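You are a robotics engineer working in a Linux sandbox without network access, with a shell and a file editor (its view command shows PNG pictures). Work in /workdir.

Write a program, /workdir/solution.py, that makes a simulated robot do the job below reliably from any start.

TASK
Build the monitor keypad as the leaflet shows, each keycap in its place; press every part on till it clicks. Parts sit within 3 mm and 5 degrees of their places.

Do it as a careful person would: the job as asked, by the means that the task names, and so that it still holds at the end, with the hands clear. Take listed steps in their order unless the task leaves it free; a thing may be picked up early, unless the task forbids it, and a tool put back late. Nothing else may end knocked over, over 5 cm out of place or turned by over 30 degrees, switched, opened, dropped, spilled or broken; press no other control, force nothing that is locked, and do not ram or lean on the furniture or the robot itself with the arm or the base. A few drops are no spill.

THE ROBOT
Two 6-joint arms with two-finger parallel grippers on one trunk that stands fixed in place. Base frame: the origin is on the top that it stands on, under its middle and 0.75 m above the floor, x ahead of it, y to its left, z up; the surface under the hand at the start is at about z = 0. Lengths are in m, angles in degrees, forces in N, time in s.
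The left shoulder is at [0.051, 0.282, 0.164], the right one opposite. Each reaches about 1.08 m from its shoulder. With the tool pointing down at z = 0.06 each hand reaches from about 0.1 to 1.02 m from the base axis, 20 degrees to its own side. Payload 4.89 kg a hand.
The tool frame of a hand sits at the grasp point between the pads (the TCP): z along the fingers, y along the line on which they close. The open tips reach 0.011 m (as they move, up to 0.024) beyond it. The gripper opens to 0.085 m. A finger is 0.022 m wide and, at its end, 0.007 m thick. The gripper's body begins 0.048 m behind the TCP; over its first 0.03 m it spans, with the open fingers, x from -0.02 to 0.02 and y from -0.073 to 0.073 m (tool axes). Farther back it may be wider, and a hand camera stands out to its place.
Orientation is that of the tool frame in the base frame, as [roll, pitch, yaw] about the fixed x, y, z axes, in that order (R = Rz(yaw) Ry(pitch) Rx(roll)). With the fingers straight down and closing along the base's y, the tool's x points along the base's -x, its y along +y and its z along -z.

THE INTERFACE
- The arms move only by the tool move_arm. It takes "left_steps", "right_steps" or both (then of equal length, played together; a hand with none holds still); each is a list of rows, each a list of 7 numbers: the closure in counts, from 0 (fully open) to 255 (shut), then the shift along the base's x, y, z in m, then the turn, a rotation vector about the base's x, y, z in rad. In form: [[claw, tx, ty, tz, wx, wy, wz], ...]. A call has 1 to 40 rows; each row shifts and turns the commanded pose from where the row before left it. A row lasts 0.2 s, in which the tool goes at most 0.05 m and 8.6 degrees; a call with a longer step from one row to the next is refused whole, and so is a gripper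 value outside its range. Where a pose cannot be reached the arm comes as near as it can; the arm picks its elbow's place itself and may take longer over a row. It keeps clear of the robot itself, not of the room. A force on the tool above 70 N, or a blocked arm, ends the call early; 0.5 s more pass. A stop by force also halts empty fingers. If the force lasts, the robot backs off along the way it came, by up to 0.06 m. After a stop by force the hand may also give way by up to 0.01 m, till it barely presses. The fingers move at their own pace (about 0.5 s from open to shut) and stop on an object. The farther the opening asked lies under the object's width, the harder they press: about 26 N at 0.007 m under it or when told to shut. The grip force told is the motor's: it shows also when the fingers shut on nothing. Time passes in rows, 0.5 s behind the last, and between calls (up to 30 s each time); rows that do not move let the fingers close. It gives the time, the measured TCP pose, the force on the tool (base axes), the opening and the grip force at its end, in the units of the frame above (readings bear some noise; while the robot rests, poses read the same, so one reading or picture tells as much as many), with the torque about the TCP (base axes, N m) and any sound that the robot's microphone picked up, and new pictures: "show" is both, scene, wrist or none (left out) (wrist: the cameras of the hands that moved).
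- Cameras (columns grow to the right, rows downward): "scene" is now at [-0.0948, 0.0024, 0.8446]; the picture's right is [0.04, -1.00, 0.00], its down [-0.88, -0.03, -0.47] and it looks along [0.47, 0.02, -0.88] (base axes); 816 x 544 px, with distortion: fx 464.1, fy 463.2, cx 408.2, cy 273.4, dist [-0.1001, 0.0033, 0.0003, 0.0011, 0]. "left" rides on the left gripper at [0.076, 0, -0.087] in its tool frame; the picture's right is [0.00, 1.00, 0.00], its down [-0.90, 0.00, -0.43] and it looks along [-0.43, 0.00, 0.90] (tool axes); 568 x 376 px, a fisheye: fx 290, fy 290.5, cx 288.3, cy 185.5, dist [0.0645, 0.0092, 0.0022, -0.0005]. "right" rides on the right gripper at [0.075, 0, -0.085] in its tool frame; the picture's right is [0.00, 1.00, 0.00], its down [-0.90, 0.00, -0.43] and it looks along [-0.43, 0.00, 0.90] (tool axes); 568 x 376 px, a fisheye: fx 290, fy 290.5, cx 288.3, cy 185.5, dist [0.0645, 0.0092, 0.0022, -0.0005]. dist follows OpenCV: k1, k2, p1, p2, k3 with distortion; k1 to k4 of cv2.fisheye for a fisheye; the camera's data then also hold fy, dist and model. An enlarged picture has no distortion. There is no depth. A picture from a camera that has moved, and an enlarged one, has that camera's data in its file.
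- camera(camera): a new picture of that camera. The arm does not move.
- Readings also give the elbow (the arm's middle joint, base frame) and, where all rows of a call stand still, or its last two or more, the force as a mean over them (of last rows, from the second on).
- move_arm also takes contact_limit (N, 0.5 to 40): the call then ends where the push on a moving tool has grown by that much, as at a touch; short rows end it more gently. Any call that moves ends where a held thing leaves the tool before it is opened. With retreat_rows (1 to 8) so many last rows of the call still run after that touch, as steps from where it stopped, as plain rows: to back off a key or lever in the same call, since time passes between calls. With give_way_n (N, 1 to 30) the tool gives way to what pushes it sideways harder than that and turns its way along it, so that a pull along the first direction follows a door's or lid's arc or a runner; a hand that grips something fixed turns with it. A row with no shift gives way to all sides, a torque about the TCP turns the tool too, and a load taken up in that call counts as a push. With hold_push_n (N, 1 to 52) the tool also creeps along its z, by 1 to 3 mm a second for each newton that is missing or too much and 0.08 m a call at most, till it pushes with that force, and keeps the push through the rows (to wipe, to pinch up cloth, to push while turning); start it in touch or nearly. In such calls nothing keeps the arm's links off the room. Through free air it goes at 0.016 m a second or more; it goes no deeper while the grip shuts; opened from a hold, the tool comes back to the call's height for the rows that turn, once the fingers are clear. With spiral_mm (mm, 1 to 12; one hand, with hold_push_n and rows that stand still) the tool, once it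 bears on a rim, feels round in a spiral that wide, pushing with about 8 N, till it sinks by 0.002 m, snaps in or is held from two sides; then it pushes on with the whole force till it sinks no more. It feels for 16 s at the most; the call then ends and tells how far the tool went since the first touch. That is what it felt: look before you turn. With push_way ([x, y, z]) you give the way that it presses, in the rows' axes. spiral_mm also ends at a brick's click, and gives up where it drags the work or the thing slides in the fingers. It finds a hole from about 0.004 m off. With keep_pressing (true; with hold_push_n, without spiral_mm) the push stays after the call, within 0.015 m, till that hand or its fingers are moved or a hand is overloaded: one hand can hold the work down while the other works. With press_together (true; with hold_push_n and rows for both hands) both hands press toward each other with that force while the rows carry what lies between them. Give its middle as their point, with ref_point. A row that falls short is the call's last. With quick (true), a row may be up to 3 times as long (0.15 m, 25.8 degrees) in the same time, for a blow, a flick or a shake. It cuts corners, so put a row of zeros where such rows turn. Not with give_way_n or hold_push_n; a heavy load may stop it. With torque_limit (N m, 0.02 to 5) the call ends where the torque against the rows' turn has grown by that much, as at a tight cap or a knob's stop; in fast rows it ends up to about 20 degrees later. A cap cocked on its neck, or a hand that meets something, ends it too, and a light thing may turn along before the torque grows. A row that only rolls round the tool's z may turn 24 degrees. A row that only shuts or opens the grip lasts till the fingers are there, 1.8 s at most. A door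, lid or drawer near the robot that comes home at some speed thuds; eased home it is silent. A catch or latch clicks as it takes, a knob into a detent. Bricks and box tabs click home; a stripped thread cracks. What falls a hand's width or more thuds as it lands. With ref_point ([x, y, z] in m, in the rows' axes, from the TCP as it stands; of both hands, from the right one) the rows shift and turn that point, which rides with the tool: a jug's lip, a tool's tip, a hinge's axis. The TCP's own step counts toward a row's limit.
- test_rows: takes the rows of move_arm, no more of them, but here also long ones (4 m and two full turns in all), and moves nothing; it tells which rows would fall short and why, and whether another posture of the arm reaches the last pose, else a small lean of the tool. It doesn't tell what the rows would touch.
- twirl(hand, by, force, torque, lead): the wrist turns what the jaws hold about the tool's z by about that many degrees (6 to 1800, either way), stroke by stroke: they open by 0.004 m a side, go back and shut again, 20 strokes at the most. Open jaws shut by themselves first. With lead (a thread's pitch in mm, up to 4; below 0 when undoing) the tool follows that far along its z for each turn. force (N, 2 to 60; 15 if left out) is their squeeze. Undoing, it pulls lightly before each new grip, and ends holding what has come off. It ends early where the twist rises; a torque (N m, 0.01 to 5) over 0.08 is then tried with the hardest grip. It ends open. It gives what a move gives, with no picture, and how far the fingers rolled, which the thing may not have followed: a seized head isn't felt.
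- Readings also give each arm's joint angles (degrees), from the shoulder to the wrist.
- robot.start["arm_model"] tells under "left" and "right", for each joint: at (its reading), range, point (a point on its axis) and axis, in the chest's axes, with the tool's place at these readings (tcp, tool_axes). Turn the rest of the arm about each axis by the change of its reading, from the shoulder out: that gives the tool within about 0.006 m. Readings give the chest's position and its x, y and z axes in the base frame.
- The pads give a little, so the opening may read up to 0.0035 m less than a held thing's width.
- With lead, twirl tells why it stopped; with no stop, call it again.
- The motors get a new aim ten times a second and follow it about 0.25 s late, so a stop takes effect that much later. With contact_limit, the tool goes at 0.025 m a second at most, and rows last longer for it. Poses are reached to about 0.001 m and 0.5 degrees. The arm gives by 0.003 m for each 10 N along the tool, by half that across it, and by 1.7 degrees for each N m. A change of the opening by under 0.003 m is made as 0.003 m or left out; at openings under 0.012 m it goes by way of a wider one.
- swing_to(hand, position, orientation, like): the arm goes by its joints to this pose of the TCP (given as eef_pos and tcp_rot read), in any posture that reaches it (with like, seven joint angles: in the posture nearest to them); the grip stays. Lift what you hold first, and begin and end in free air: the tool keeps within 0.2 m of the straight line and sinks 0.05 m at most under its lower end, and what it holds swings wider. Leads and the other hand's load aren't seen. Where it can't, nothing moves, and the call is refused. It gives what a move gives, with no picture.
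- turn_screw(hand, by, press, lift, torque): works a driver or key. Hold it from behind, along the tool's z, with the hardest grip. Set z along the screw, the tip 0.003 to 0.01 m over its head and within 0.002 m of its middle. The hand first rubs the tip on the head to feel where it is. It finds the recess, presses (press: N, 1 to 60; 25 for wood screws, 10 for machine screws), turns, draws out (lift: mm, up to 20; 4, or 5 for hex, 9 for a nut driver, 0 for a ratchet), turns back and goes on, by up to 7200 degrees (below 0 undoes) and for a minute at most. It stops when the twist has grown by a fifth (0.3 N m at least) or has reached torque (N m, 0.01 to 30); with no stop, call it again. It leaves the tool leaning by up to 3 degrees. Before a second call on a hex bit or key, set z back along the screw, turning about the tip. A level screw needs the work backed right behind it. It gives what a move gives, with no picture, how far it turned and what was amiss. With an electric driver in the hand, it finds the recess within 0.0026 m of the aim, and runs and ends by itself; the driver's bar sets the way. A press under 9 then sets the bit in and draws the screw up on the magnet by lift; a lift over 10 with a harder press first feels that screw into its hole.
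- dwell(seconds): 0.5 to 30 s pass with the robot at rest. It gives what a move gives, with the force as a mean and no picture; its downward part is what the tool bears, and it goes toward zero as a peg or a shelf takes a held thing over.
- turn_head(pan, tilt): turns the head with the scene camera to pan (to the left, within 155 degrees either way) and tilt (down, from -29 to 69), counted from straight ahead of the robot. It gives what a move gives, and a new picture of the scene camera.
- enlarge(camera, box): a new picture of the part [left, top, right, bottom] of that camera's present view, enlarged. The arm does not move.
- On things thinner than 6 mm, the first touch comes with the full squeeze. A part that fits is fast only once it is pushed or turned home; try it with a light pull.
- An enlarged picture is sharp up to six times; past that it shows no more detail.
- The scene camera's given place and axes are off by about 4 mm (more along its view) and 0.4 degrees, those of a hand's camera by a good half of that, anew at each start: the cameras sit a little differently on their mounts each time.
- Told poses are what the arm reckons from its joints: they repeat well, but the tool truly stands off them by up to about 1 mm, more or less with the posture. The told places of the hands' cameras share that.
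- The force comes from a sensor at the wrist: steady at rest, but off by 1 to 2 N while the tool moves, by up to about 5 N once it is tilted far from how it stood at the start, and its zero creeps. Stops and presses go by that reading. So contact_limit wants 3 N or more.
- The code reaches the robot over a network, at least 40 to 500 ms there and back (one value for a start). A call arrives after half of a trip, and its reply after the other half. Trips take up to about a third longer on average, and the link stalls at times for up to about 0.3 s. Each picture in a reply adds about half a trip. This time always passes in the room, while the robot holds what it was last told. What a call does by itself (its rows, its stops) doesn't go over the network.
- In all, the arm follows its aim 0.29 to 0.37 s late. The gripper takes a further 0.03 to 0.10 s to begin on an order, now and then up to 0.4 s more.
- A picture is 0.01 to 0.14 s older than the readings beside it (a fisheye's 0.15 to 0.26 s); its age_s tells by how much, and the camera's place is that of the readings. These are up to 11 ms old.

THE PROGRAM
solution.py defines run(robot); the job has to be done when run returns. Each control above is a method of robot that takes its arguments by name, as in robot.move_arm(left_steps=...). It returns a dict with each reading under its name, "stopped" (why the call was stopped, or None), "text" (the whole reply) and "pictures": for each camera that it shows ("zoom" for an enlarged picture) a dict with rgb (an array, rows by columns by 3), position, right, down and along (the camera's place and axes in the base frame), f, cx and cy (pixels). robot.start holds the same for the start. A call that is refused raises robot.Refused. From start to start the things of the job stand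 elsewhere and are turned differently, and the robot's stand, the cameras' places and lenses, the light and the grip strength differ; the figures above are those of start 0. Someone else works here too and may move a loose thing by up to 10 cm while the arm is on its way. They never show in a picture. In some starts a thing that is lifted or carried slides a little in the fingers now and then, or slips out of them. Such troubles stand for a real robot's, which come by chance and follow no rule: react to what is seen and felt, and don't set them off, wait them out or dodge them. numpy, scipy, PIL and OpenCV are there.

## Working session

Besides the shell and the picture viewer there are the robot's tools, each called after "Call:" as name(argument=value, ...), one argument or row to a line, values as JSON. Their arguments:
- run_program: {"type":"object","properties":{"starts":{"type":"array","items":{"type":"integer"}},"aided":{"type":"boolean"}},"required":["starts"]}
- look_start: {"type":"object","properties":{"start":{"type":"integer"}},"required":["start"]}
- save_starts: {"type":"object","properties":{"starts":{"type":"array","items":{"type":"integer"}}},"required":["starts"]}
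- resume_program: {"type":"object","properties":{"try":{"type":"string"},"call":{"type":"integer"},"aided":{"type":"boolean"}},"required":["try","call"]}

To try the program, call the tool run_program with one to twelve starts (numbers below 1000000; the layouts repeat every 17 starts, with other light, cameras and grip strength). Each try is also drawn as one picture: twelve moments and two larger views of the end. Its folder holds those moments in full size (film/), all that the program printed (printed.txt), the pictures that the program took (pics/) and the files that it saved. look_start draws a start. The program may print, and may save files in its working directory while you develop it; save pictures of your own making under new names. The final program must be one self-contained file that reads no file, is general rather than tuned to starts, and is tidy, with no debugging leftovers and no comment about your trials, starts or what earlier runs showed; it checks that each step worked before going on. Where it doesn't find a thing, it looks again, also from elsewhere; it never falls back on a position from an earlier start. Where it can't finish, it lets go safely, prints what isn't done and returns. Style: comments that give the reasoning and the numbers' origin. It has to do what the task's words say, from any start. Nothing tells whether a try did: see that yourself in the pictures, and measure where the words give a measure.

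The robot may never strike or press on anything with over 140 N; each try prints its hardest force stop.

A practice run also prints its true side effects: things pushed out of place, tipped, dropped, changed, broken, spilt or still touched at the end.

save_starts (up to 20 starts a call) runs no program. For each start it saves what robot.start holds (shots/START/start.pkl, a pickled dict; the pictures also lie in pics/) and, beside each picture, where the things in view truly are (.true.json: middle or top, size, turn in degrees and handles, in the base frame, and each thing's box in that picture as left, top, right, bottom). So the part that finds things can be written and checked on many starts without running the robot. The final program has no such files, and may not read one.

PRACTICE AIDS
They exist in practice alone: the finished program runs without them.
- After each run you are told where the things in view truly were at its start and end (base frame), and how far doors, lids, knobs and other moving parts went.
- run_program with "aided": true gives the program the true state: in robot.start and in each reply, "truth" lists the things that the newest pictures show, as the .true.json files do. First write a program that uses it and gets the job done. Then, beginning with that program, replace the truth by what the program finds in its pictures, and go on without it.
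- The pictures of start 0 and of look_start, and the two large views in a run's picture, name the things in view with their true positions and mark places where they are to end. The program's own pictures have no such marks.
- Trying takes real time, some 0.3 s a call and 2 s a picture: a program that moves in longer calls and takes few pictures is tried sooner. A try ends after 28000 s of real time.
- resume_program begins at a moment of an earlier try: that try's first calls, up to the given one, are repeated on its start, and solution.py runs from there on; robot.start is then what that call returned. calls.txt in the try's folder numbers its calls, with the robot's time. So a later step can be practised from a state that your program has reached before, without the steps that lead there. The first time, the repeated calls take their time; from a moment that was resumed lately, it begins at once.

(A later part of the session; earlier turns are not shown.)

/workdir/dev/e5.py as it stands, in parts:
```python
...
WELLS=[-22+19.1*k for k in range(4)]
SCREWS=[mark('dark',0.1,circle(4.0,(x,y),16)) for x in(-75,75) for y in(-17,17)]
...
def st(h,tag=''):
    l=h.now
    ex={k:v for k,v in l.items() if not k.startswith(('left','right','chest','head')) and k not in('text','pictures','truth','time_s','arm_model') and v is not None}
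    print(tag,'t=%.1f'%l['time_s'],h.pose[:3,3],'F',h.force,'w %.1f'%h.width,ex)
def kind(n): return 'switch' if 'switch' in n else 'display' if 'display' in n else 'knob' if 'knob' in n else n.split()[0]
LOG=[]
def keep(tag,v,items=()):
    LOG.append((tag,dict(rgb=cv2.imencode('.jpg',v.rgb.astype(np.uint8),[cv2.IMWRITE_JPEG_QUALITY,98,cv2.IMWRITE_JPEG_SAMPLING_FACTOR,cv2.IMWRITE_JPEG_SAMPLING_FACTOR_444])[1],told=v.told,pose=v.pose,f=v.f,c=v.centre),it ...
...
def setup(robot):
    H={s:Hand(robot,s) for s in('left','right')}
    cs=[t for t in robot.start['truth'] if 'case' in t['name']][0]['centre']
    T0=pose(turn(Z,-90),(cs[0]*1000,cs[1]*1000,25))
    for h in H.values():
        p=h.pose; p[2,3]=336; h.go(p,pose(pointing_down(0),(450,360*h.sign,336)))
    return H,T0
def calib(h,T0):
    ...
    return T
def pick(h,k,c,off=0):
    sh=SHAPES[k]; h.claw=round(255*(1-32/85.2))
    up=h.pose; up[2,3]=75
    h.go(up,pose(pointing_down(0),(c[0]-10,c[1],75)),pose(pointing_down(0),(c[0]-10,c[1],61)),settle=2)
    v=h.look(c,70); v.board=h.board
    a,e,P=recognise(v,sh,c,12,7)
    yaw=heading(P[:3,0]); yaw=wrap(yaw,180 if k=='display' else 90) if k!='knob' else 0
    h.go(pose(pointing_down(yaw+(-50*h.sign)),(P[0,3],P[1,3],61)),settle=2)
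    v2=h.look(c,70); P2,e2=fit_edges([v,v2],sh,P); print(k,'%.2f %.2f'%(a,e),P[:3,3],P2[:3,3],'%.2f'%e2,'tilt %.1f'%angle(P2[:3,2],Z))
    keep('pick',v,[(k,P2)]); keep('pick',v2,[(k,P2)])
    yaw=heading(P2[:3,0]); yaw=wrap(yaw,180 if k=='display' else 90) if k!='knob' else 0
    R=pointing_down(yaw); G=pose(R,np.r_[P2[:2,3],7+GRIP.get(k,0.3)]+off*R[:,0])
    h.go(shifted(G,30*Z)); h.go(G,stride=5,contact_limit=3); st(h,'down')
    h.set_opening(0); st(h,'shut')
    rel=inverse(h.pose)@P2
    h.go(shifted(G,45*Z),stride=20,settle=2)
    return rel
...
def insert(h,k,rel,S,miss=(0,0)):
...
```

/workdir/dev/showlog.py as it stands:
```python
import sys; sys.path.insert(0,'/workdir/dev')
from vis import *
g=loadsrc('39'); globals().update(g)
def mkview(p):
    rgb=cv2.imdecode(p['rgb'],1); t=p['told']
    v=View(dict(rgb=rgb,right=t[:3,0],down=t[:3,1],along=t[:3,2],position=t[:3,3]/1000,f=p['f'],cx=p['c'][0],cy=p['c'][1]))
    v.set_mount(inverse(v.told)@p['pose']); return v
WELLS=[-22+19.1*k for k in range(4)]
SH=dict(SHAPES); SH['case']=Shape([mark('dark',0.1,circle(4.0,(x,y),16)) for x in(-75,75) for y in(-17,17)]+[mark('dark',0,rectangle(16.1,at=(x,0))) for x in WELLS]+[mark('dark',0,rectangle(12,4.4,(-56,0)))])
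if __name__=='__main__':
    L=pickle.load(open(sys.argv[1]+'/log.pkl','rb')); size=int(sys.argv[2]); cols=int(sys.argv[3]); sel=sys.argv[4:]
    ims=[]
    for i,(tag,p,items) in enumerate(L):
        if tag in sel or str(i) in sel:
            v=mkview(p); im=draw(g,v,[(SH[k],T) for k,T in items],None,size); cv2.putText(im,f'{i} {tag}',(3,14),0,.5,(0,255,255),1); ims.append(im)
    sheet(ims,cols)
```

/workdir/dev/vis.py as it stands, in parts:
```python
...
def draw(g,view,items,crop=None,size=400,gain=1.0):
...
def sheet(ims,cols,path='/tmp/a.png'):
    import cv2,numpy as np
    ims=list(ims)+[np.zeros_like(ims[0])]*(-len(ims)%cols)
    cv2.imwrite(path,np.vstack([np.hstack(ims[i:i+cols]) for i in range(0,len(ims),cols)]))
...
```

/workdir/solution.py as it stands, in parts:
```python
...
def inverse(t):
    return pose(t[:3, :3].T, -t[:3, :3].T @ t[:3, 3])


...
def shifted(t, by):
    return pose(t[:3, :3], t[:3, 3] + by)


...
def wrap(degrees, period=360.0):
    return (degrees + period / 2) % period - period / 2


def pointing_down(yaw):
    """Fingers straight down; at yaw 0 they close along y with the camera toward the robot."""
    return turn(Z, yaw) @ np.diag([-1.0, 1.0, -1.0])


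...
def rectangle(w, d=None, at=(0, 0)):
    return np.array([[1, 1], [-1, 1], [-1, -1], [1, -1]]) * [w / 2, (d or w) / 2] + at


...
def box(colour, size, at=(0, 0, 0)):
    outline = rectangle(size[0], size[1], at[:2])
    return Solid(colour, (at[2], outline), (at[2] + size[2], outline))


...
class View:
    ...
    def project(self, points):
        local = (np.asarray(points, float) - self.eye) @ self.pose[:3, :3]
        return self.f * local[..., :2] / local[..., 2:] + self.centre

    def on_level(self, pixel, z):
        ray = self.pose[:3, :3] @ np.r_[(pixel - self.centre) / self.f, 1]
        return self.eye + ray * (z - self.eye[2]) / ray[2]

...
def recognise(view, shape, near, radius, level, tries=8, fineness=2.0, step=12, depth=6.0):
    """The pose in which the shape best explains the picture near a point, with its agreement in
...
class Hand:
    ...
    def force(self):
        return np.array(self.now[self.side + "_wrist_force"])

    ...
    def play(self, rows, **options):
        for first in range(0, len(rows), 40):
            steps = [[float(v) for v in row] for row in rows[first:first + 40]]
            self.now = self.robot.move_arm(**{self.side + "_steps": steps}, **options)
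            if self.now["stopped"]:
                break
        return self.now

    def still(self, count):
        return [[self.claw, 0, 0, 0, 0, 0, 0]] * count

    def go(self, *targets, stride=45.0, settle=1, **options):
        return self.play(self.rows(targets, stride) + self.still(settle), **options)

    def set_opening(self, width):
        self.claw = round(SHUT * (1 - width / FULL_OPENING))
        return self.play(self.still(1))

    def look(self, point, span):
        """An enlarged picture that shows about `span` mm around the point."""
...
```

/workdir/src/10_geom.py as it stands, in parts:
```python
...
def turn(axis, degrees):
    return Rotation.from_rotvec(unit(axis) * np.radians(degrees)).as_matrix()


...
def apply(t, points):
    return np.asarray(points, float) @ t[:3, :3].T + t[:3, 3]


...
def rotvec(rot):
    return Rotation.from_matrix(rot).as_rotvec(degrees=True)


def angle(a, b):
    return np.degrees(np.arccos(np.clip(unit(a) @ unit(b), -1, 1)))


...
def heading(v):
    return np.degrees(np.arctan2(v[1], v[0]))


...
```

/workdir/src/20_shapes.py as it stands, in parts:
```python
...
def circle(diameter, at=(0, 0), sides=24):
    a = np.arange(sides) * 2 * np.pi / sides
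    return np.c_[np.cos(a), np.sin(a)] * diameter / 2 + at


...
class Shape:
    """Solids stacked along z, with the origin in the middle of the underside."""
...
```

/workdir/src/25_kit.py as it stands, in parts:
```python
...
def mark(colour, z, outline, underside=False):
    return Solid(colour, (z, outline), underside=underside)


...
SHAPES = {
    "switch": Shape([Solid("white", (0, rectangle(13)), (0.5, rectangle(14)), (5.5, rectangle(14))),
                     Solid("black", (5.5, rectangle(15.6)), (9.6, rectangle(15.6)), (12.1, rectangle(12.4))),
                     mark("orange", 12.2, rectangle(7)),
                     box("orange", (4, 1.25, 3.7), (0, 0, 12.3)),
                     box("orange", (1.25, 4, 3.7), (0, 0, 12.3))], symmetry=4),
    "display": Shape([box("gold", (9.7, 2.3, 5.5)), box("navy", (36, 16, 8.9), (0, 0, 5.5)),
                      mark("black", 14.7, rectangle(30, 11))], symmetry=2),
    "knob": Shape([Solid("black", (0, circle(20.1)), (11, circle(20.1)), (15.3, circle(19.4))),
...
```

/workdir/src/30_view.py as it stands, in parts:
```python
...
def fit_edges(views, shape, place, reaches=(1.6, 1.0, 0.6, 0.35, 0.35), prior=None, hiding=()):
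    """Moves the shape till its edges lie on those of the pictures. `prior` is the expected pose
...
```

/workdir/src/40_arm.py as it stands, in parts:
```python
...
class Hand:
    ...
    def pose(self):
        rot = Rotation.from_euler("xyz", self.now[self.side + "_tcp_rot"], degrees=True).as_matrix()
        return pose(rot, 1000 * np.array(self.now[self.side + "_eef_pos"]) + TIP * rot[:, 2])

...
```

View /tmp/a.png

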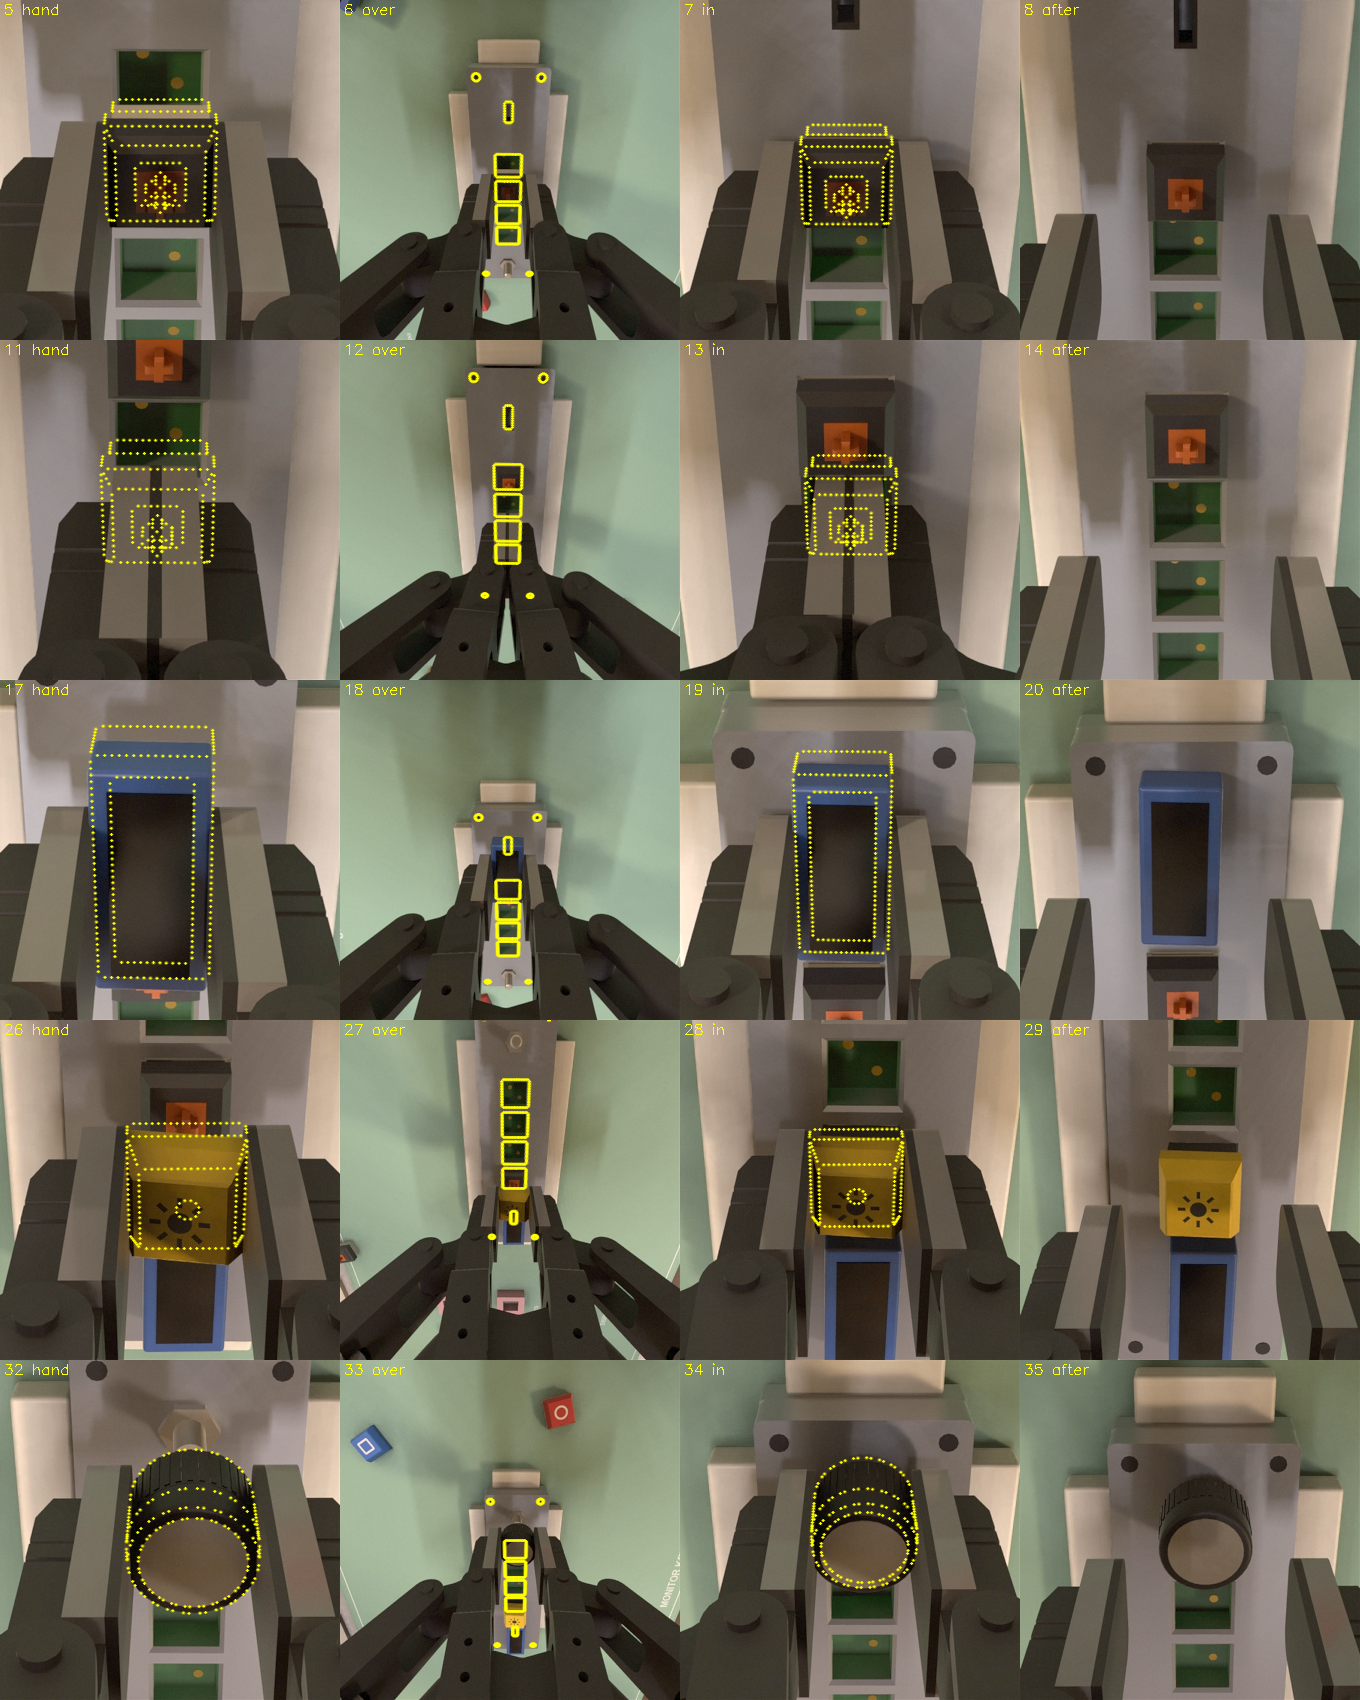

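```bash
cd /workdir && cat > dev/t1.py <<'EOF'
import sys; sys.path.insert(0,'/workdir/dev')
from showlog import *
np.set_printoptions(precision=2, suppress=True, linewidth=200)
L=pickle.load(open('runs/008_start0/log.pkl','rb'))
SC=Shape([mark('dark',0.1,circle(4.0,(x,y),16)) for x in(-75,75) for y in(-17,17)])
ims=[]
for i,(tag,p,items) in enumerate(L):
    v=mkview(p)
    if tag in('case','over'):
        T=items[0][1]
        for name,sh in(('screws',SC),('all',SH['case'])):
            T1,s=fit_edges([v],sh,T,prior=(T,[5,5,.01,.01,.01,2])); T2,s2=fit_edges([v],sh,T,prior=(T,[5,5,5,1,1,2]))
            print(i,tag,name,T1[:3,3]-T[:3,3],'%.2f %.2f'%(heading(T1[:3,0])-heading(T[:3,0]),s),'| free',T2[:3,3]-T[:3,3],rotvec(T2[:3,:3]@T[:3,:3].T),'%.2f'%s2)
    if tag=='pick':
        k,T=items[0]; T=pose(turn(Z,heading(T[:3,0])),np.r_[T[:2,3],7])
        T1,s=fit_edges([v],SH[k],T,(2.5,1.6,1,.6,.5,.5),prior=(T,[5,5,.01,.01,.01,5]));T2,s2=fit_edges([v],SH[k],T1,(1,.6,.5,.5))
        print(i,k,T1[:3,3],'%.1f %.2f'%(heading(T1[:3,0]),s),'| free',T2[:3,3],'%.1f %.2f'%(angle(T2[:3,2],Z),s2))
        ims.append(draw(g,v,[(SH[k],T1)],(apply(T1,SH[k].middle),SH[k].radius*1.2),280))
sheet(ims,5)
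EOF
python3 dev/t1.py
```

```text
0 case screws [-0.02 -0.04 -0.  ] 0.04 0.91 | free [-0.02  0.01 -0.19] [ 0.05 -0.02  0.03] 0.84
0 case all [ 0.23  0.08 -0.  ] -0.07 0.52 | free [0.24 0.08 0.07] [-0.16  0.01 -0.06] 0.53
1 case screws [ 0.11  0.04 -0.  ] 0.00 0.91 | free [ 0.14  0.05 -0.08] [-0.01  0.01  0.01] 0.91
1 case all [ 0.21  0.1  -0.  ] 0.01 0.53 | free [ 0.24  0.05 -0.12] [0.04 0.02 0.02] 0.53
2 case screws [ 0.01 -0.03 -0.  ] 0.07 0.91 | free [ 0.01 -0.06 -0.16] [-0.03  0.01  0.05] 0.88
2 case all [-0.02 -0.2   0.  ] 0.08 0.34 | free [-0.   -0.23  0.36] [0.38 0.01 0.09] 0.35
3 switch [228.8   24.66   7.  ] 54.7 0.73 | free [228.36  24.66   7.81] 0.1 0.77
4 switch [228.37  24.83   7.  ] 54.6 0.79 | free [228.28  25.45   8.4 ] 0.2 0.76
6 over screws [-0.06 -0.19  0.  ] -0.00 0.86 | free [-0.06 -0.13  0.03] [-0.08  0.05  0.  ] 0.88
6 over all [-0.16 -0.4   0.  ] -0.10 0.41 | free [-0.17 -0.04  0.51] [ 0.21  0.05 -0.11] 0.45
9 switch [290.79 168.79   7.  ] 17.7 0.83 | free [290.61 168.78   7.19] 0.5 0.84
10 switch [290.58 168.86   7.  ] 17.9 0.73 | free [290.24 169.04   7.84] 0.2 0.74
12 over screws [ 0.42 -0.78 -0.  ] -0.17 0.47 | free [ 0.38 -0.8  -0.21] [-0.  -0.  -0.2] 0.48
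12 over all [ 0.45 -0.55 -0.  ] -0.18 0.31 | free [ 0.34 -0.88 -1.17] [ 0.29  0.04 -0.27] 0.37
15 display [239.78 116.08   7.  ] 142.4 0.41 | free [241.49 115.98   4.61] 1.6 0.61
16 display [240.98 117.36   7.  ] 141.6 0.30 | free [240.84 116.86   5.62] 0.7 0.39
18 over screws [ 0.52 -1.07  0.  ] -0.07 0.88 | free [ 0.51 -0.88  0.24] [-0.02  0.02 -0.04] 0.88
18 over all [-0.26 -0.98  0.  ] -0.57 0.34 | free [-0.26 -0.88  0.18] [-0.14  0.08 -0.59] 0.37
21 case screws [-0.   -0.03 -0.  ] 0.02 0.97 | free [ 0.01 -0.08 -0.16] [-0.04  0.01  0.02] 0.95
21 case all [ 0.14 -0.18  0.  ] 0.05 0.41 | free [ 0.15 -0.17  0.1 ] [0.12 0.01 0.05] 0.41
22 case screws [ 0.01  0.06 -0.  ] 0.02 1.00 | free [-0.    0.06  0.  ] [-0.02  0.03  0.  ] 1.00
22 case all [ 0.2   0.21 -0.  ] 0.12 0.38 | free [ 0.22  0.36 -0.08] [-0.31  0.05  0.03] 0.41
23 case screws [-0.    0.02 -0.  ] 0.01 0.98 | free [-0.01  0.02 -0.09] [ 0.04 -0.01  0.01] 0.97
23 case all [ 0.18  0.34 -0.  ] 0.10 0.44 | free [0.17 0.43 0.32] [-0.49  0.04  0.13] 0.50
24 yellow [ 252.13 -216.82    7.  ] 63.2 0.70 | free [ 251.83 -216.9     7.69] 1.2 0.71
25 yellow [ 252.34 -216.95    7.  ] 63.1 0.66 | free [ 252.04 -217.09    7.91] 1.2 0.74
27 over screws [-0.5   0.78  0.  ] 0.07 0.22 | free [-0.47  0.61  0.24] [0.01 0.   0.08] 0.19
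27 over all [ 0.27  0.67 -0.  ] 0.23 0.33 | free [ 0.24  1.44 -1.55] [-0.08  0.03  0.43] 0.40
30 knob [ 304.11 -294.74    7.  ] 1.1 0.55 | free [ 302.94 -294.6     8.81] 0.7 0.71
31 knob [ 303.45 -294.42    7.  ] 1.3 0.50 | free [ 302.7  -295.27    8.91] 0.6 0.69
33 over screws [-0.6   0.42  0.  ] -0.36 0.88 | free [-0.53  0.22  0.24] [ 0.1  -0.03 -0.38] 0.97
33 over all [-0.37  0.63  0.  ] -0.30 0.33 | free [-0.42  0.09  0.48] [ 0.01 -0.01 -0.39] 0.35
```

View /tmp/a.png

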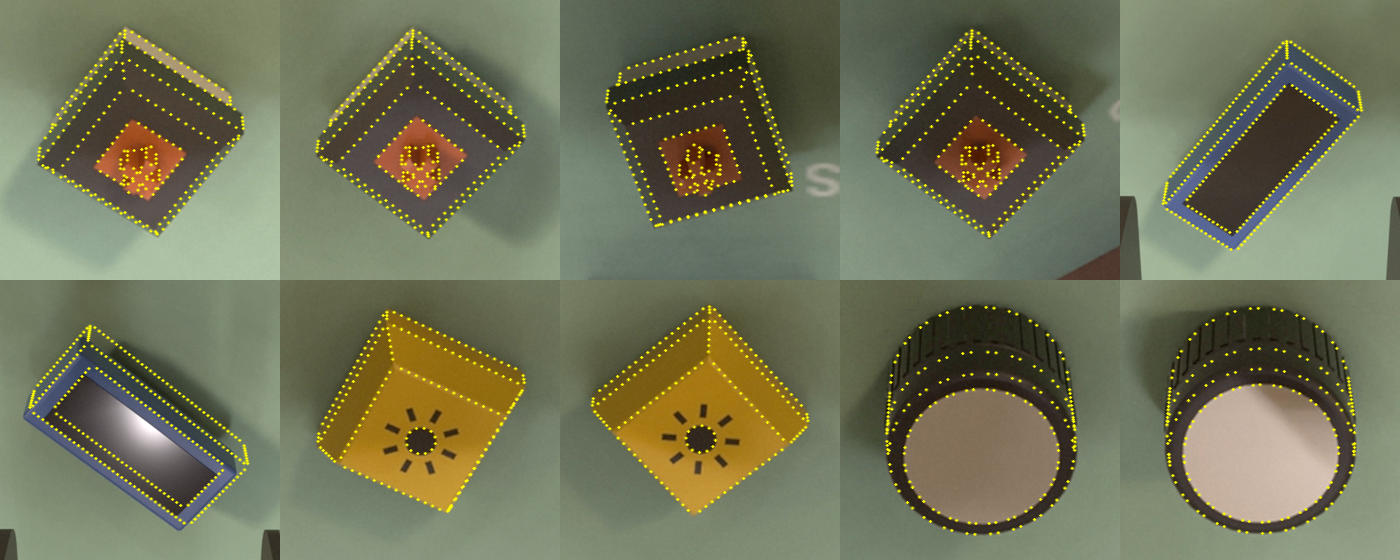

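```bash
cd /workdir && cat > dev/t2.py <<'EOF'
import sys; sys.path.insert(0,'/workdir/dev')
from showlog import *
L=pickle.load(open('runs/008_start0/log.pkl','rb'))
ims=[]
for i in (15,16,17):
    tag,p,items=L[i]; v=mkview(p); T=items[0][1]
    ims.append(draw(g,v,[],(apply(T,SH['display'].middle),23),460,1.3))
sheet(ims,3)
EOF
python3 dev/t2.py; cat dev/dims3.py | head -70
```

```text
import sys; sys.path.insert(0,'/workdir/dev')
from dims2 import *
M=pickle.load(open('/workdir/dev/mounts.pkl','rb'))
def fitdims(fn,p,groups,free,prior,reach=(2,1.5,1,.6,.4)):
    """groups: list of (views, T)"""
    p=dict(p)
    for it in range(4):
        sh=fn(p); A=[];b=[];W=[]; pert=[fn({**p,k:p[k]+1e-5}) for k in free]; sups=[]
        for gi,(views,T) in enumerate(groups):
            T0=T
            T,s=fit_edges(views,sh,T,reaches=reach if it==0 else (.6,.4),prior=(T,prior)); groups[gi]=(views,T); sups.append(s)
            if s<0.1+.1*it: continue
            for v in views:
                pts,n,l,w=match_edges(v,sh,T,.5)
                idx=np.linalg.norm(pts[:,None]-sh.edges[None,:,:3],axis=2).argmin(1); sc=v.scale(T[:3,3])
                f=lambda T,q:((v.project(apply(T,q))*n).sum(1)-l)/sc
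                e=f(T,pts); J=np.zeros((len(e),len(free)+6*len(groups)))
                for j,s2 in enumerate(pert):
                    if len(s2.edges)==len(sh.edges): J[:,j]=(f(T,s2.edges[idx,:3])-e)/1e-5
                for j in range(6): J[:,len(free)+6*gi+j]=(f(T@twist(np.eye(6)[j]*1e-4),pts)-e)/1e-4
                A.append(J); b.append(-e); W.append(w/(1+(e/.15)**2)**2)
        A=np.vstack(A);b=np.hstack(b);W=np.hstack(W)/.3**2
        H=(A.T*W)@A+np.diag(np.r_[[1/2**2]*len(free),np.tile(1/np.array(prior,float)**2,len(groups))])
        x=np.linalg.solve(H,(A.T*W)@b)
        for j,k in enumerate(free): p[k]+=x[j]
    print({k:round(float(p[k]),2) for k in free}, 'sup',np.round(sups,2))
    return p
def switch(p):
    return Shape([Solid('white',(0,R(p['wb']-1)),(0.5,R(p['wb'])),(p['h1'],R(p['wb']))),Solid('black',(p['h1'],R(p['wf'])),(p['h2'],R(p['wf'])),(p['h3'],R(p['wt']))),
      Solid('orange',(p['h3']+.1,R(p['wo']))),Solid('orange',(p['h3'],R(p['ws'],p['ts'])),(p['h4'],R(p['ws'],p['ts']))),Solid('orange',(p['h3'],R(p['ts'],p['ws'])),(p['h4'],R(p['ts'],p['ws'])))],pitch=.713)
def cap(col):
  def f(p):
    z=p['h2']+.1
    m=dict(yellow=[circle(p.get('dot',3.4),sides=16)],red=[circle(p.get('ro',8),sides=16),circle(p.get('ri',6),sides=16)],blue=[R(p.get('so',8)),R(p.get('si',6))],green=[R(p.get('q',3),at=(a*p.get('qo',2),b*p.get('qo',2))) for a in(-1,1) for b in(-1,1)])[col]
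    return Shape([Solid('y',(0,R(p['w'])),(p['h1'],R(p['w'])),(p['h2'],R(p['wt'])))]+[Solid('k',(z,o)) for o in m],pitch=.713)
  return f
def display(p):
    return Shape([Solid('gold',(0,R(9.7,2.3)),(5.5,R(9.7,2.3))),Solid('b',(5.5,R(p['l'],p['w'])),(p['h'],R(p['l'],p['w']))),Solid('k',(p['hs'],R(p['ls'],p['ws'])))],pitch=.713)
def knob(p):
    return Shape([Solid('k',(0,circle(p['d'])),(p['h1'],circle(p['d'])),),Solid('k',(p['h1'],circle(p['d2'])),(p['h']-.5,circle(p['d2']))),Solid('g',(p['h'],circle(p['dc'])))],pitch=.713)
def groups(key):
    G=[]
    for s in (4,6,8,13,10,29):
        d=pickle.load(open(f'/workdir/runs/007_start{s}/data.pkl','rb')); E=[e for e in d['D'] if e['what']=='part' and key in e['t']['name'] and e['t']['tilt']==0]
        for a,b in zip(E[::2],E[1::2]):
            t=a['t']; m,Tc=M[s,a['hand']]; off=Tc[:3,3]-np.r_[d['case'][:2]*1000,25]
            G.append(([View(unpack(e['pic']),m) for e in (a,b)],pose(turn(Z,t['yaw']),np.r_[np.array(t['centre'][:2])*1000,t['foot_top_z'][0]*1000]+off)))
    return G
if __name__=='__main__':
  ims=[]
  for key,fn,p in (('switch',switch,dict(wb=14,h1=5.5,wf=15.6,h2=9,h3=12,wt=12.5,wo=6.8,ws=4,ts=1.3,h4=16)),
    ('yellow key',cap('yellow'),dict(w=18,h1=3.5,h2=9.7,wt=14.4,dot=3.4)),('red key',cap('red'),dict(w=18,h1=3.5,h2=9.7,wt=14.4,ro=8.6,ri=6.4)),('blue key',cap('blue'),dict(w=18,h1=3.5,h2=9.7,wt=14.4,so=8,si=6)),('green key',cap('green'),dict(w=18,h1=3.5,h2=9.7,wt=14.4,q=3,qo=2)),
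    ('display',display,dict(l=36,w=16,h=14.5,hs=14.7,ls=30,ws=11)),('knob',knob,dict(d=20,d2=19.5,h1=11,h=15.5,dc=16))):
    G=groups(key)[:10]; G0=[T for v,T in G]; p=fitdims(fn,p,G,[k for k in p if not(key=='switch' and k=='h1')],[3,3,2,.3,.3,2])
    print(key,'dz',np.array([T[2,3]-T0[2,3] for (v,T),T0 in zip(G,G0)]))
    v,T=G[-1]; s=fn(p); ims.append(draw(g,v[1],[(s,T)],(apply(T,s.middle),s.radius*1.05),330))
  D,S=pickle.load(open('/workdir/runs/006_start0/caseviews.pkl','rb'))
  m,T=M[0,'left']; G=[([View(e['pic'],m) for e in D[k*4+1:k*4+4]],T) for k in range(8)]
  fn=lambda p:Shape(case(p)+shaft(p),pitch=.713)
  p=fitdims(fn,P,G,[k for k in P if k!='hs'],[2,2,2,.3,.3,1],reach=(1,.6,.4))
  v,T=G[0]; ims.append(draw(g,v[2],[(fn(p),T)],(apply(T,[63,0,5]),14),330))
  sheet(ims,4)
```

View /tmp/a.png

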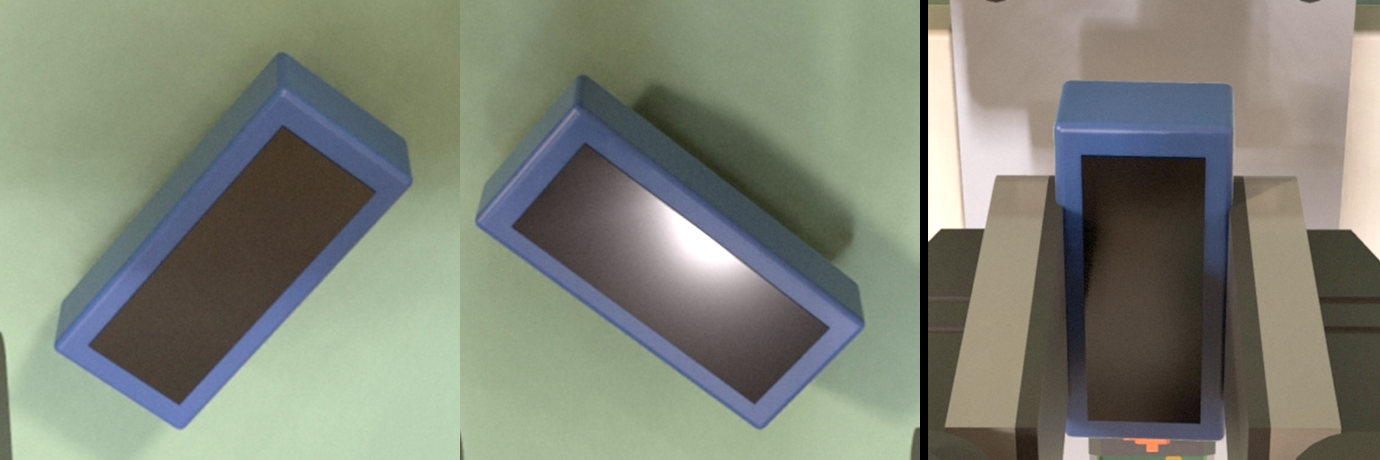

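```bash
cd /workdir && python3 - <<'EOF'
import re
s=open('src/25_kit.py').read()
s=s.replace('''box("navy", (36, 16, 8.9), (0, 0, 5.5)),
                      mark("black", 14.7, rectangle(30, 11))]''','''box("navy", (35.6, 15.6, 8.6), (0, 0, 5.7)),
                      mark("black", 14.6, rectangle(30, 11))]''')
open('src/25_kit.py','w').write(s)
e=open('dev/e5.py').read()
head=e[:e.index('def pick(')]
open('dev/x0.py','w').write(head)
EOF
cat > dev/e6.py <<'EOF'
SC=Shape(SCREWS)
def locate(h,k,c,radius=12):
    sh=SHAPES[k]; up=h.pose; up[2,3]=max(up[2,3],61)
    h.go(up,pose(pointing_down(0),(c[0]-10,c[1],61)),settle=2)
    v=h.look(c,70); v.board=h.board
    a,e,P=recognise(v,sh,c,radius,7)
    if a<0.3: return None
    P=pose(turn(Z,heading(P[:3,0])),v.on_level(v.project(apply(P,sh.middle)),7+sh.middle[2])-sh.middle)
    P,e=fit_edges([v],sh,P,prior=(P,[5,5,.2,.1,.1,5])); return P
def inhand(h,k,rel):
    sh=SHAPES[k]; P=h.pose@rel; v=h.look(apply(P,sh.middle),48); best=None
    for roll in (0,-8,8):
      for dz in (0,-1.5,1.5):
        Q=h.pose@pose(at=(0,0,dz))@pose(at=rel[:3,3])@pose(turn(X,roll))@pose(rel[:3,:3])
        r=fit_edges([v],sh,Q,(1.6,1,.6,.5),prior=(Q,[2,2,1.5,5,5,5]))
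        if best is None or r[1]>best[1]: best=r
    P2,e=best; keep('hand',v,[(k,P2)])
    r=inverse(h.pose)@P2; print('   in hand',rel[:3,3],r[:3,3],'%.2f'%e,'rot(tool)',rotvec(r[:3,:3]@rel[:3,:3].T),'w',h.width)
    return r
def grab(h,k,P,height,opening,side=0,off=0,ask=0):
    yaw=wrap(heading(P[:3,0]),180 if k=='display' else 90) if k!='knob' else 0
    R=pointing_down(yaw); G=pose(R,np.r_[P[:2,3],7+height]+off*R[:,0]+side*R[:,1])
    h.claw=round(255*(1-opening/85.2))
    h.go(shifted(G,20*Z),settle=2); h.go(shifted(G,4*Z),stride=5,contact_limit=3,settle=0); h.go(G,stride=1,contact_limit=3); z=h.pose[2,3]; f=h.force[2]
    err=(inverse(h.pose)@P)[:3,3]
    if ask: h.set_opening(ask)
    h.set_opening(0); print(k,'h',height,'open',opening,'side',side,'ask',ask,'-> z %.1f f %.1f'%(z,f),'y err %.2f'%err[1],'w',h.width)
    rel=inverse(h.pose)@P; rel[1,3]=0; G=h.pose
    h.go(shifted(G,30*Z),stride=20,settle=2)
    return rel,G
def insert(h,k,rel,x,z0,side,miss,**opt):
    R=pointing_down(-90*side)
    def aim(rel,z): return pose(R,apply(h.case,[x,0,z0])-R@rel[:3,3]+[miss[0],miss[1],z])
    h.go(aim(rel,35),aim(rel,12),settle=2); rel=inhand(h,k,rel)
    v=h.look(apply(h.case,[-75*side,0,0]),70); T,s=fit_edges([v],SC,h.case,prior=(h.case,[3,3,.2,.05,.05,.4])); print('   case moved',apply(T,[x,0,0])-apply(h.case,[x,0,0]),'%.2f'%s); h.case=T
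    h.go(aim(rel,1.5),stride=6); print('   off',(h.pose@rel)[:3,3]-apply(h.case,[x,0,z0]))
    h.play(h.still(opt.pop('n',3)),**opt); print('   part',(h.pose@rel)[:3,3]-apply(h.case,[x,0,z0]),end=' '); st(h)
    h.play(h.still(3)); st(h,'   later')
    h.go(shifted(h.pose,0.3*Z)); st(h,'   eased')
    h.set_opening(25); st(h,'   open'); h.go(shifted(h.pose,25*Z),settle=2)
def run(robot):
  try:
    H,T0=setup(robot)
    def where(k): return [1000*np.array(t['centre']) for t in h.now['truth']+robot.start['truth'] if kind(t['name'])==k and t['centre'][2]<0.02]
    h=H['left']; h.case=calib(h,T0)
    for at in((-205,25),(-205,-70),(-60,0),(60,0)):
        c=apply(h.case,[*at,-10])
        for yaw in (0,-90):
            R=pointing_down(yaw); h.go(pose(R,c+[0,0,70]-25*R[:,0]),settle=2); keep('fix',h.look(c,170),[('case',h.case)])
    sw=sorted([1000*np.array(t['centre']) for t in robot.start['truth'] if 'switch' in t['name']],key=lambda c:np.hypot(*(c[:2]-[300,50])))
    n=0
    for c in sw:
        P=locate(h,'switch',c)
        if P is None: continue
        rel,G=grab(h,'switch',P,6.5,24)
        if h.width<10: continue
        miss,opt=[((0,0),dict(hold_push_n=25,n=10)),((1.2,1.2),dict(hold_push_n=25,spiral_mm=3)),((2.5,0),dict(hold_push_n=25,spiral_mm=3)),((0,0),dict(hold_push_n=25,spiral_mm=3))][n]
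        insert(h,'switch',rel,WELLS[n],0,1 if n<2 else -1,miss,**opt); n+=1
    h.go(pose(pointing_down(0),(350,250,176)),pose(pointing_down(0),(450,360,336)))
    h=H['right']; h.case=calib(h,T0)
    c=[1000*np.array(t['centre']) for t in robot.start['truth'] if 'yellow key' in t['name']][0]
    for height,opening,side,ask in((0.3,33,0,0),(-1.5,33,0,0),(-1.5,24,0,0),(-1.5,24,1.5,0),(1,24,0,0),(1,24,1.5,0),(0.3,33,3,0),(0.3,24,1.5,17),(-1.5,24,0,17)):
        P=locate(h,'yellow',c)
        if P is None: break
        c=P[:3,3]+[0,0,5]
        rel,G=grab(h,'yellow',P,height,opening,side,0,ask); inhand(h,'yellow',rel)
        h.go(shifted(G,3*Z)); h.go(G,stride=1,contact_limit=3); h.set_opening(26)
    for k,x,z0,side,miss in(('yellow',WELLS[0],10.5,1,(0,0)),('blue',WELLS[1],10.5,1,(1.5,0)),('knob',63,12,-1,(0,0))):
        P=locate(h,k,c if k=='yellow' else [1000*np.array(t['centre']) for t in robot.start['truth'] if kind(t['name'])==k and 'cloth' not in t['name']][0])
        if P is None: continue
        rel,G=grab(h,k,P,3 if k=='knob' else -1.5,26,off=2)
        if h.width>10: insert(h,k,rel,x,z0,side,miss,hold_push_n=25,spiral_mm=3)
  finally:
    pickle.dump(LOG,open('log.pkl','wb'))
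EOF
cat src/*.py dev/x0.py dev/e6.py > solution.py && python3 -c "import solution"
```

```text
(no output)
```

Call:
run_program(
  starts=[0,2],
  aided=true,
)

```text
start 0: the program ran to its end; ended at 419 s after 246 calls; force stops 0; side effects: none; picture: runs/009_start0/film.png
truly, at the start (base frame, m): black key switch middle [0.472, 0.247, 0.015], turned 97.0 degrees; black key switch middle [0.477, 0.101, 0.015], turned -78.0 degrees; black key switch middle [0.229, 0.026, 0.015], turned -125.0 degrees; black key switch middle [0.291, 0.17, 0.015], turned 18.0 degrees; yellow keycap middle [0.253, -0.217, 0.012], turned -117.0 degrees; blue keycap middle [0.425, -0.115, 0.012], turned 30.0 degrees; green keycap middle [0.428, -0.25, 0.012], turned -95.0 degrees; red keycap middle [0.301, -0.136, 0.012], turned -76.0 degrees; blue display module middle [0.24, 0.117, 0.015], turned -38.0 degrees; black volume knob middle [0.304, -0.295, 0.015], turned -38.0 degrees; bezel clips carton middle [0.638, 0.345, 0.021], turned -96.0 degrees; leaflet middle [0.6, 0.009, 0.133], turned -89.0 degrees; hinges carton middle [0.628, 0.465, 0.026], turned -93.0 degrees; feet carton middle [0.638, -0.435, 0.025], turned -83.0 degrees; yellow cloth middle [0.354, 0.422, 0.022], its own corners [[0.244, 0.391, 0.001], [0.368, 0.385, 0.001], [0.398, 0.502, 0.001], [0.325, 0.368, 0.022]], 18% lying open; grey keypad case middle [0.328, -0.005, 0.022], turned -90.0 degrees
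truly, at the end (base frame, m): black key switch middle [0.328, -0.041, 0.028], turned 180.0 degrees; black key switch middle [0.327, -0.022, 0.028], turned 0.0 degrees; black key switch middle [0.327, 0.017, 0.024], turned -180.0 degrees; black key switch middle [0.327, -0.002, 0.03], turned -90.0 degrees; yellow keycap middle [0.327, 0.017, 0.033], turned -180.0 degrees; blue keycap middle [0.326, -0.002, 0.039], turned -91.0 degrees; green keycap middle [0.428, -0.25, 0.012], turned -95.0 degrees; red keycap middle [0.301, -0.136, 0.012], turned -75.0 degrees; blue display module middle [0.24, 0.117, 0.015], turned -38.0 degrees; black volume knob middle [0.312, -0.207, 0.015], turned -5.0 degrees; grey keypad case middle [0.327, -0.005, 0.022], turned -90.0 degrees; green kit board middle [0.328, -0.005, 0.008], turned -90.0 degrees; leaflet middle [0.6, 0.009, 0.133], turned -89.0 degrees; yellow cloth middle [0.354, 0.422, 0.022], its own corners [[0.244, 0.391, 0.001], [0.368, 0.385, 0.001], [0.398, 0.502, 0.001], [0.325, 0.368, 0.022]], 18% lying open; bezel clips carton middle [0.638, 0.345, 0.021], turned -96.0 degrees; hinges carton middle [0.628, 0.465, 0.026], turned -93.0 degrees
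ellow h -1.5 open 24 side 0 ask 17 -> z 6.7 f 0.5 y err -0.16 w 18.0
   in hand [ 0.34  0.   -0.11] [ 0.18  0.   -0.21] 0.71 rot(tool) [-0.83  2.79 -0.83] w 18.0
yellow h -1.5 open 26 side 0 ask 0 -> z 6.6 f 0.5 y err 0.18 w 18.0
   in hand [-1.5  0.  -0.1] [-2.42 -0.09 -1.7 ] 0.58 rot(tool) [-5.07  0.49 -0.33] w 18.0
   case moved [ 0.15 -0.31  0.01] 1.00
   off [ 0.35 -0.01  1.3 ]
   part [-0.14 -1.35 -8.87]  t=340.2 [327.79  18.24  25.01] F [0.1 0.  1.2] w 18.0 {'stopped': 'stopped in row 3 (right hand): it sank and bears again, or is held from two sides; the commanded pose is now the measured one', 'the right tool went since the first touch': [-0.0004, -0.002, -0.0059], 'heard': 'snap', 'stopped in row 3 (right hand)': 'it sank and bears again, or is held from two sides; the commanded pose is now the measured one'}
   later t=341.5 [327.83  18.24  25.01] F [0.2 0.  0.3] w 18.0 {}
   eased t=342.6 [327.83  18.24  25.01] F [0.4 0.  0.1] w 18.0 {}
   open t=343.7 [327.83  18.24  24.91] F [ 0.  -0.7 -0.3] w 25.2 {}
blue h -1.5 open 26 side 0 ask 0 -> z 6.5 f 3.0 y err 0.10 w 18.0
   in hand [-2.09  0.   -0.1 ] [-1.55 -0.14 -1.29] 0.61 rot(tool) [-1.86  1.56 -0.82] w 18.0
   case moved [-0.91 -0.99  0.01] 0.78
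   off [0.94 0.44 1.47]
   part [-0.93  1.75 -0.39]  t=372.5 [326.29   0.33  33.82] F [ 1.6 -1.3 -0.5] w 18.0 {'stopped': 'stopped in row 3 (right hand): it sank and bears again, or is held from two sides; the commanded pose is now the measured one', 'the right tool went since the first touch': [-0.0027, 0.0014, -0.0013], 'heard': 'snap', 'stopped in row 3 (right hand)': 'it sank and bears again, or is held from two sides; the commanded pose is now the measured one'}
   later t=373.8 [326.29   0.29  33.82] F [ 2.  -2.2 -1.8] w 18.0 {}
   eased t=374.9 [326.19   0.43  33.82] F [ 1.9 -2.1 -1.4] w 18.0 {}
   open t=376.1 [325.89   0.43  34.92] F [ 0.  -0.5  0. ] w 25.2 {}
knob h 3 open 26 side 0 ask 0 -> z 10.2 f 0.1 y err -0.11 w 19.599999999999998
   in hand [-2.1   0.    3.18] [-1.97  0.04  3.19] 0.16 rot(tool) [-7.85  0.31 -0.03] w 0.0
   case moved [-0.04  0.16  0.  ] 0.12
   off [0.41 0.61 0.99]
   part [ 1.96  0.55 -4.01]  t=413.4 [329.46 -70.12  36.2 ] F [-2.1  0.4  8.6] w 0.0 {'the right tool went since the first touch': [0.0012, -0.0001, 0.0]}
   later t=414.7 [329.46 -70.12  36.2 ] F [-2.2  0.3  8.6] w 0.0 {}
   eased t=415.8 [329.42 -70.13  36.3 ] F [-1.4  0.9  6. ] w 0.0 {}
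   open t=417.4 [329.42 -70.23  36.2 ] F [-0.2 -1.2  0.5] w 24.8 {}

start 2: the program ran to its end; ended at 454 s after 246 calls; force stops 0; side effects: none; picture: runs/009_start2/film.png
truly, at the start (base frame, m): black key switch middle [0.53, 0.251, 0.015], turned -11.0 degrees; black key switch middle [0.45, 0.052, 0.015], turned -171.0 degrees; black key switch middle [0.229, 0.175, 0.015], turned 8.0 degrees; black key switch middle [0.469, 0.111, 0.015], turned 2.0 degrees; yellow keycap middle [0.292, -0.229, 0.012], turned -17.0 degrees; blue keycap middle [0.458, 0.013, 0.012], turned 19.0 degrees; green keycap middle [0.512, -0.263, 0.012], turned -42.0 degrees; red keycap middle [0.425, -0.096, 0.012], turned -48.0 degrees; blue display module middle [0.234, -0.13, 0.015], turned -133.0 degrees; black volume knob middle [0.332, -0.308, 0.015], turned 137.0 degrees; leaflet middle [0.646, -0.005, 0.133], turned -90.0 degrees; feet carton middle [0.688, -0.435, 0.025], turned -83.0 degrees; ribbons carton middle [0.668, -0.555, 0.025], turned -88.0 degrees; grey keypad case middle [0.378, -0.005, 0.022], turned -90.0 degrees; green kit board middle [0.378, -0.005, 0.008], turned -90.0 degrees; bezel clips carton middle [0.688, 0.345, 0.021], turned -96.0 degrees
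truly, at the end (base frame, m): black key switch middle [0.378, -0.04, 0.03], turned 90.0 degrees; black key switch middle [0.378, -0.003, 0.029], turned 89.0 degrees; black key switch middle [0.378, 0.017, 0.024], turned -90.0 degrees; black key switch middle [0.377, -0.023, 0.032], turned 90.0 degrees; yellow keycap middle [0.378, 0.017, 0.033], turned -90.0 degrees; blue keycap middle [0.378, -0.003, 0.038], turned -91.0 degrees; green keycap middle [0.512, -0.263, 0.012], turned -42.0 degrees; red keycap middle [0.425, -0.096, 0.012], turned -48.0 degrees; blue display module middle [0.234, -0.13, 0.015], turned -133.0 degrees; black volume knob middle [0.378, -0.068, 0.035], turned -128.0 degrees; grey keypad case middle [0.378, -0.005, 0.022], turned -90.0 degrees; green kit board middle [0.378, -0.005, 0.008], turned -90.0 degrees; leaflet middle [0.646, -0.005, 0.133], turned -90.0 degrees; yellow cloth middle [0.404, 0.422, 0.022], its own corners [[0.294, 0.391, 0.001], [0.417, 0.385, 0.001], [0.448, 0.503, 0.001], [0.375, 0.368, 0.022]], 18% lying open; bezel clips carton middle [0.688, 0.345, 0.021], turned -96.0 degrees; hinges carton middle [0.678, 0.465, 0.026], turned -93.0 degrees
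.9
   case moved [-0.65  0.05 -0.01] 1.00
   off [0.03 0.16 3.65]
   part [-0.21  0.93 -9.47]  t=385.3 [378.19  19.88  25.5 ] F [0.5 1.4 2. ] w 17.9 {'stopped': 'stopped in row 3 (right hand): it sank and bears again, or is held from two sides; the commanded pose is now the measured one', 'the right tool went since the first touch': [-0.0003, 0.0006, -0.0132], 'heard': 'snap, snap', 'stopped in row 3 (right hand)': 'it sank and bears again, or is held from two sides; the commanded pose is now the measured one'}
   later t=386.8 [378.19  19.88  25.5 ] F [0.3 0.8 0.8] w 17.9 {}
   eased t=388.1 [378.19  19.88  25.5 ] F [0.2 0.7 0.3] w 17.9 {}
   open t=389.4 [378.19  19.88  25.4 ] F [0.4 0.7 0.5] w 25.2 {}
blue h -1.5 open 26 side 0 ask 0 -> z 6.8 f 1.2 y err -0.05 w 18.5
   in hand [-2.13  0.   -0.02] [-2.76  0.52 -0.14] 0.62 rot(tool) [-7.66  0.66  0.49] w 18.5
   case moved [ 0.27 -0.37 -0.  ] 1.00
   off [1.27 0.05 2.26]
   part [ 0.16 -1.85 -5.61]  t=419.9 [377.89  -1.17  29.81] F [-0.4  0.5  0.6] w 17.9 {'stopped': 'stopped in row 3 (right hand): it sank and bears again, or is held from two sides; the commanded pose is now the measured one', 'the right tool went since the first touch': [-0.0012, -0.0026, -0.0078], 'heard': 'snap, snap', 'stopped in row 3 (right hand)': 'it sank and bears again, or is held from two sides; the commanded pose is now the measured one'}
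   later t=421.4 [377.95  -1.2   29.91] F [-0.4  0.5 -0.3] w 17.9 {}
   eased t=422.7 [377.95  -1.2   29.91] F [-0.4  0.7 -0.4] w 17.9 {}
   open t=424.0 [377.85  -1.2   29.91] F [-0.2  0.7 -0.2] w 25.2 {}
knob h 3 open 26 side 0 ask 0 -> z 10.2 f 0.2 y err 0.13 w 19.599999999999998
   in hand [-1.91  0.    3.1 ] [-1.6  -0.57  3.86] 0.49 rot(tool) [-1.29 -0.13  0.36] w 19.599999999999998
   case moved [ 1.34  0.13 -0.  ] 1.00
   off [0.13 0.31 1.96]
   part [  0.39   0.35 -14.53]  t=448.1 [378.3  -69.12  26.3 ] F [0.2 1.4 0.6] w 19.6 {'stopped': 'stopped in row 3 (right hand): it sank and bears again, or is held from two sides; the commanded pose is now the measured one', 'the right tool went since the first touch': [0.0003, -0.0003, -0.0118], 'heard': 'snap', 'stopped in row 3 (right hand)': 'it sank and bears again, or is held from two sides; the commanded pose is now the measured one'}
   later t=449.6 [378.3  -69.12  26.3 ] F [-0.6  1.1 -0.3] w 19.6 {}
   eased t=450.9 [378.3  -69.12  26.3 ] F [-0.6  0.8  0. ] w 19.6 {}
   open t=452.2 [378.3  -69.12  26.3 ] F [-0.2  0.8 -0.5] w 25.5 {}
```

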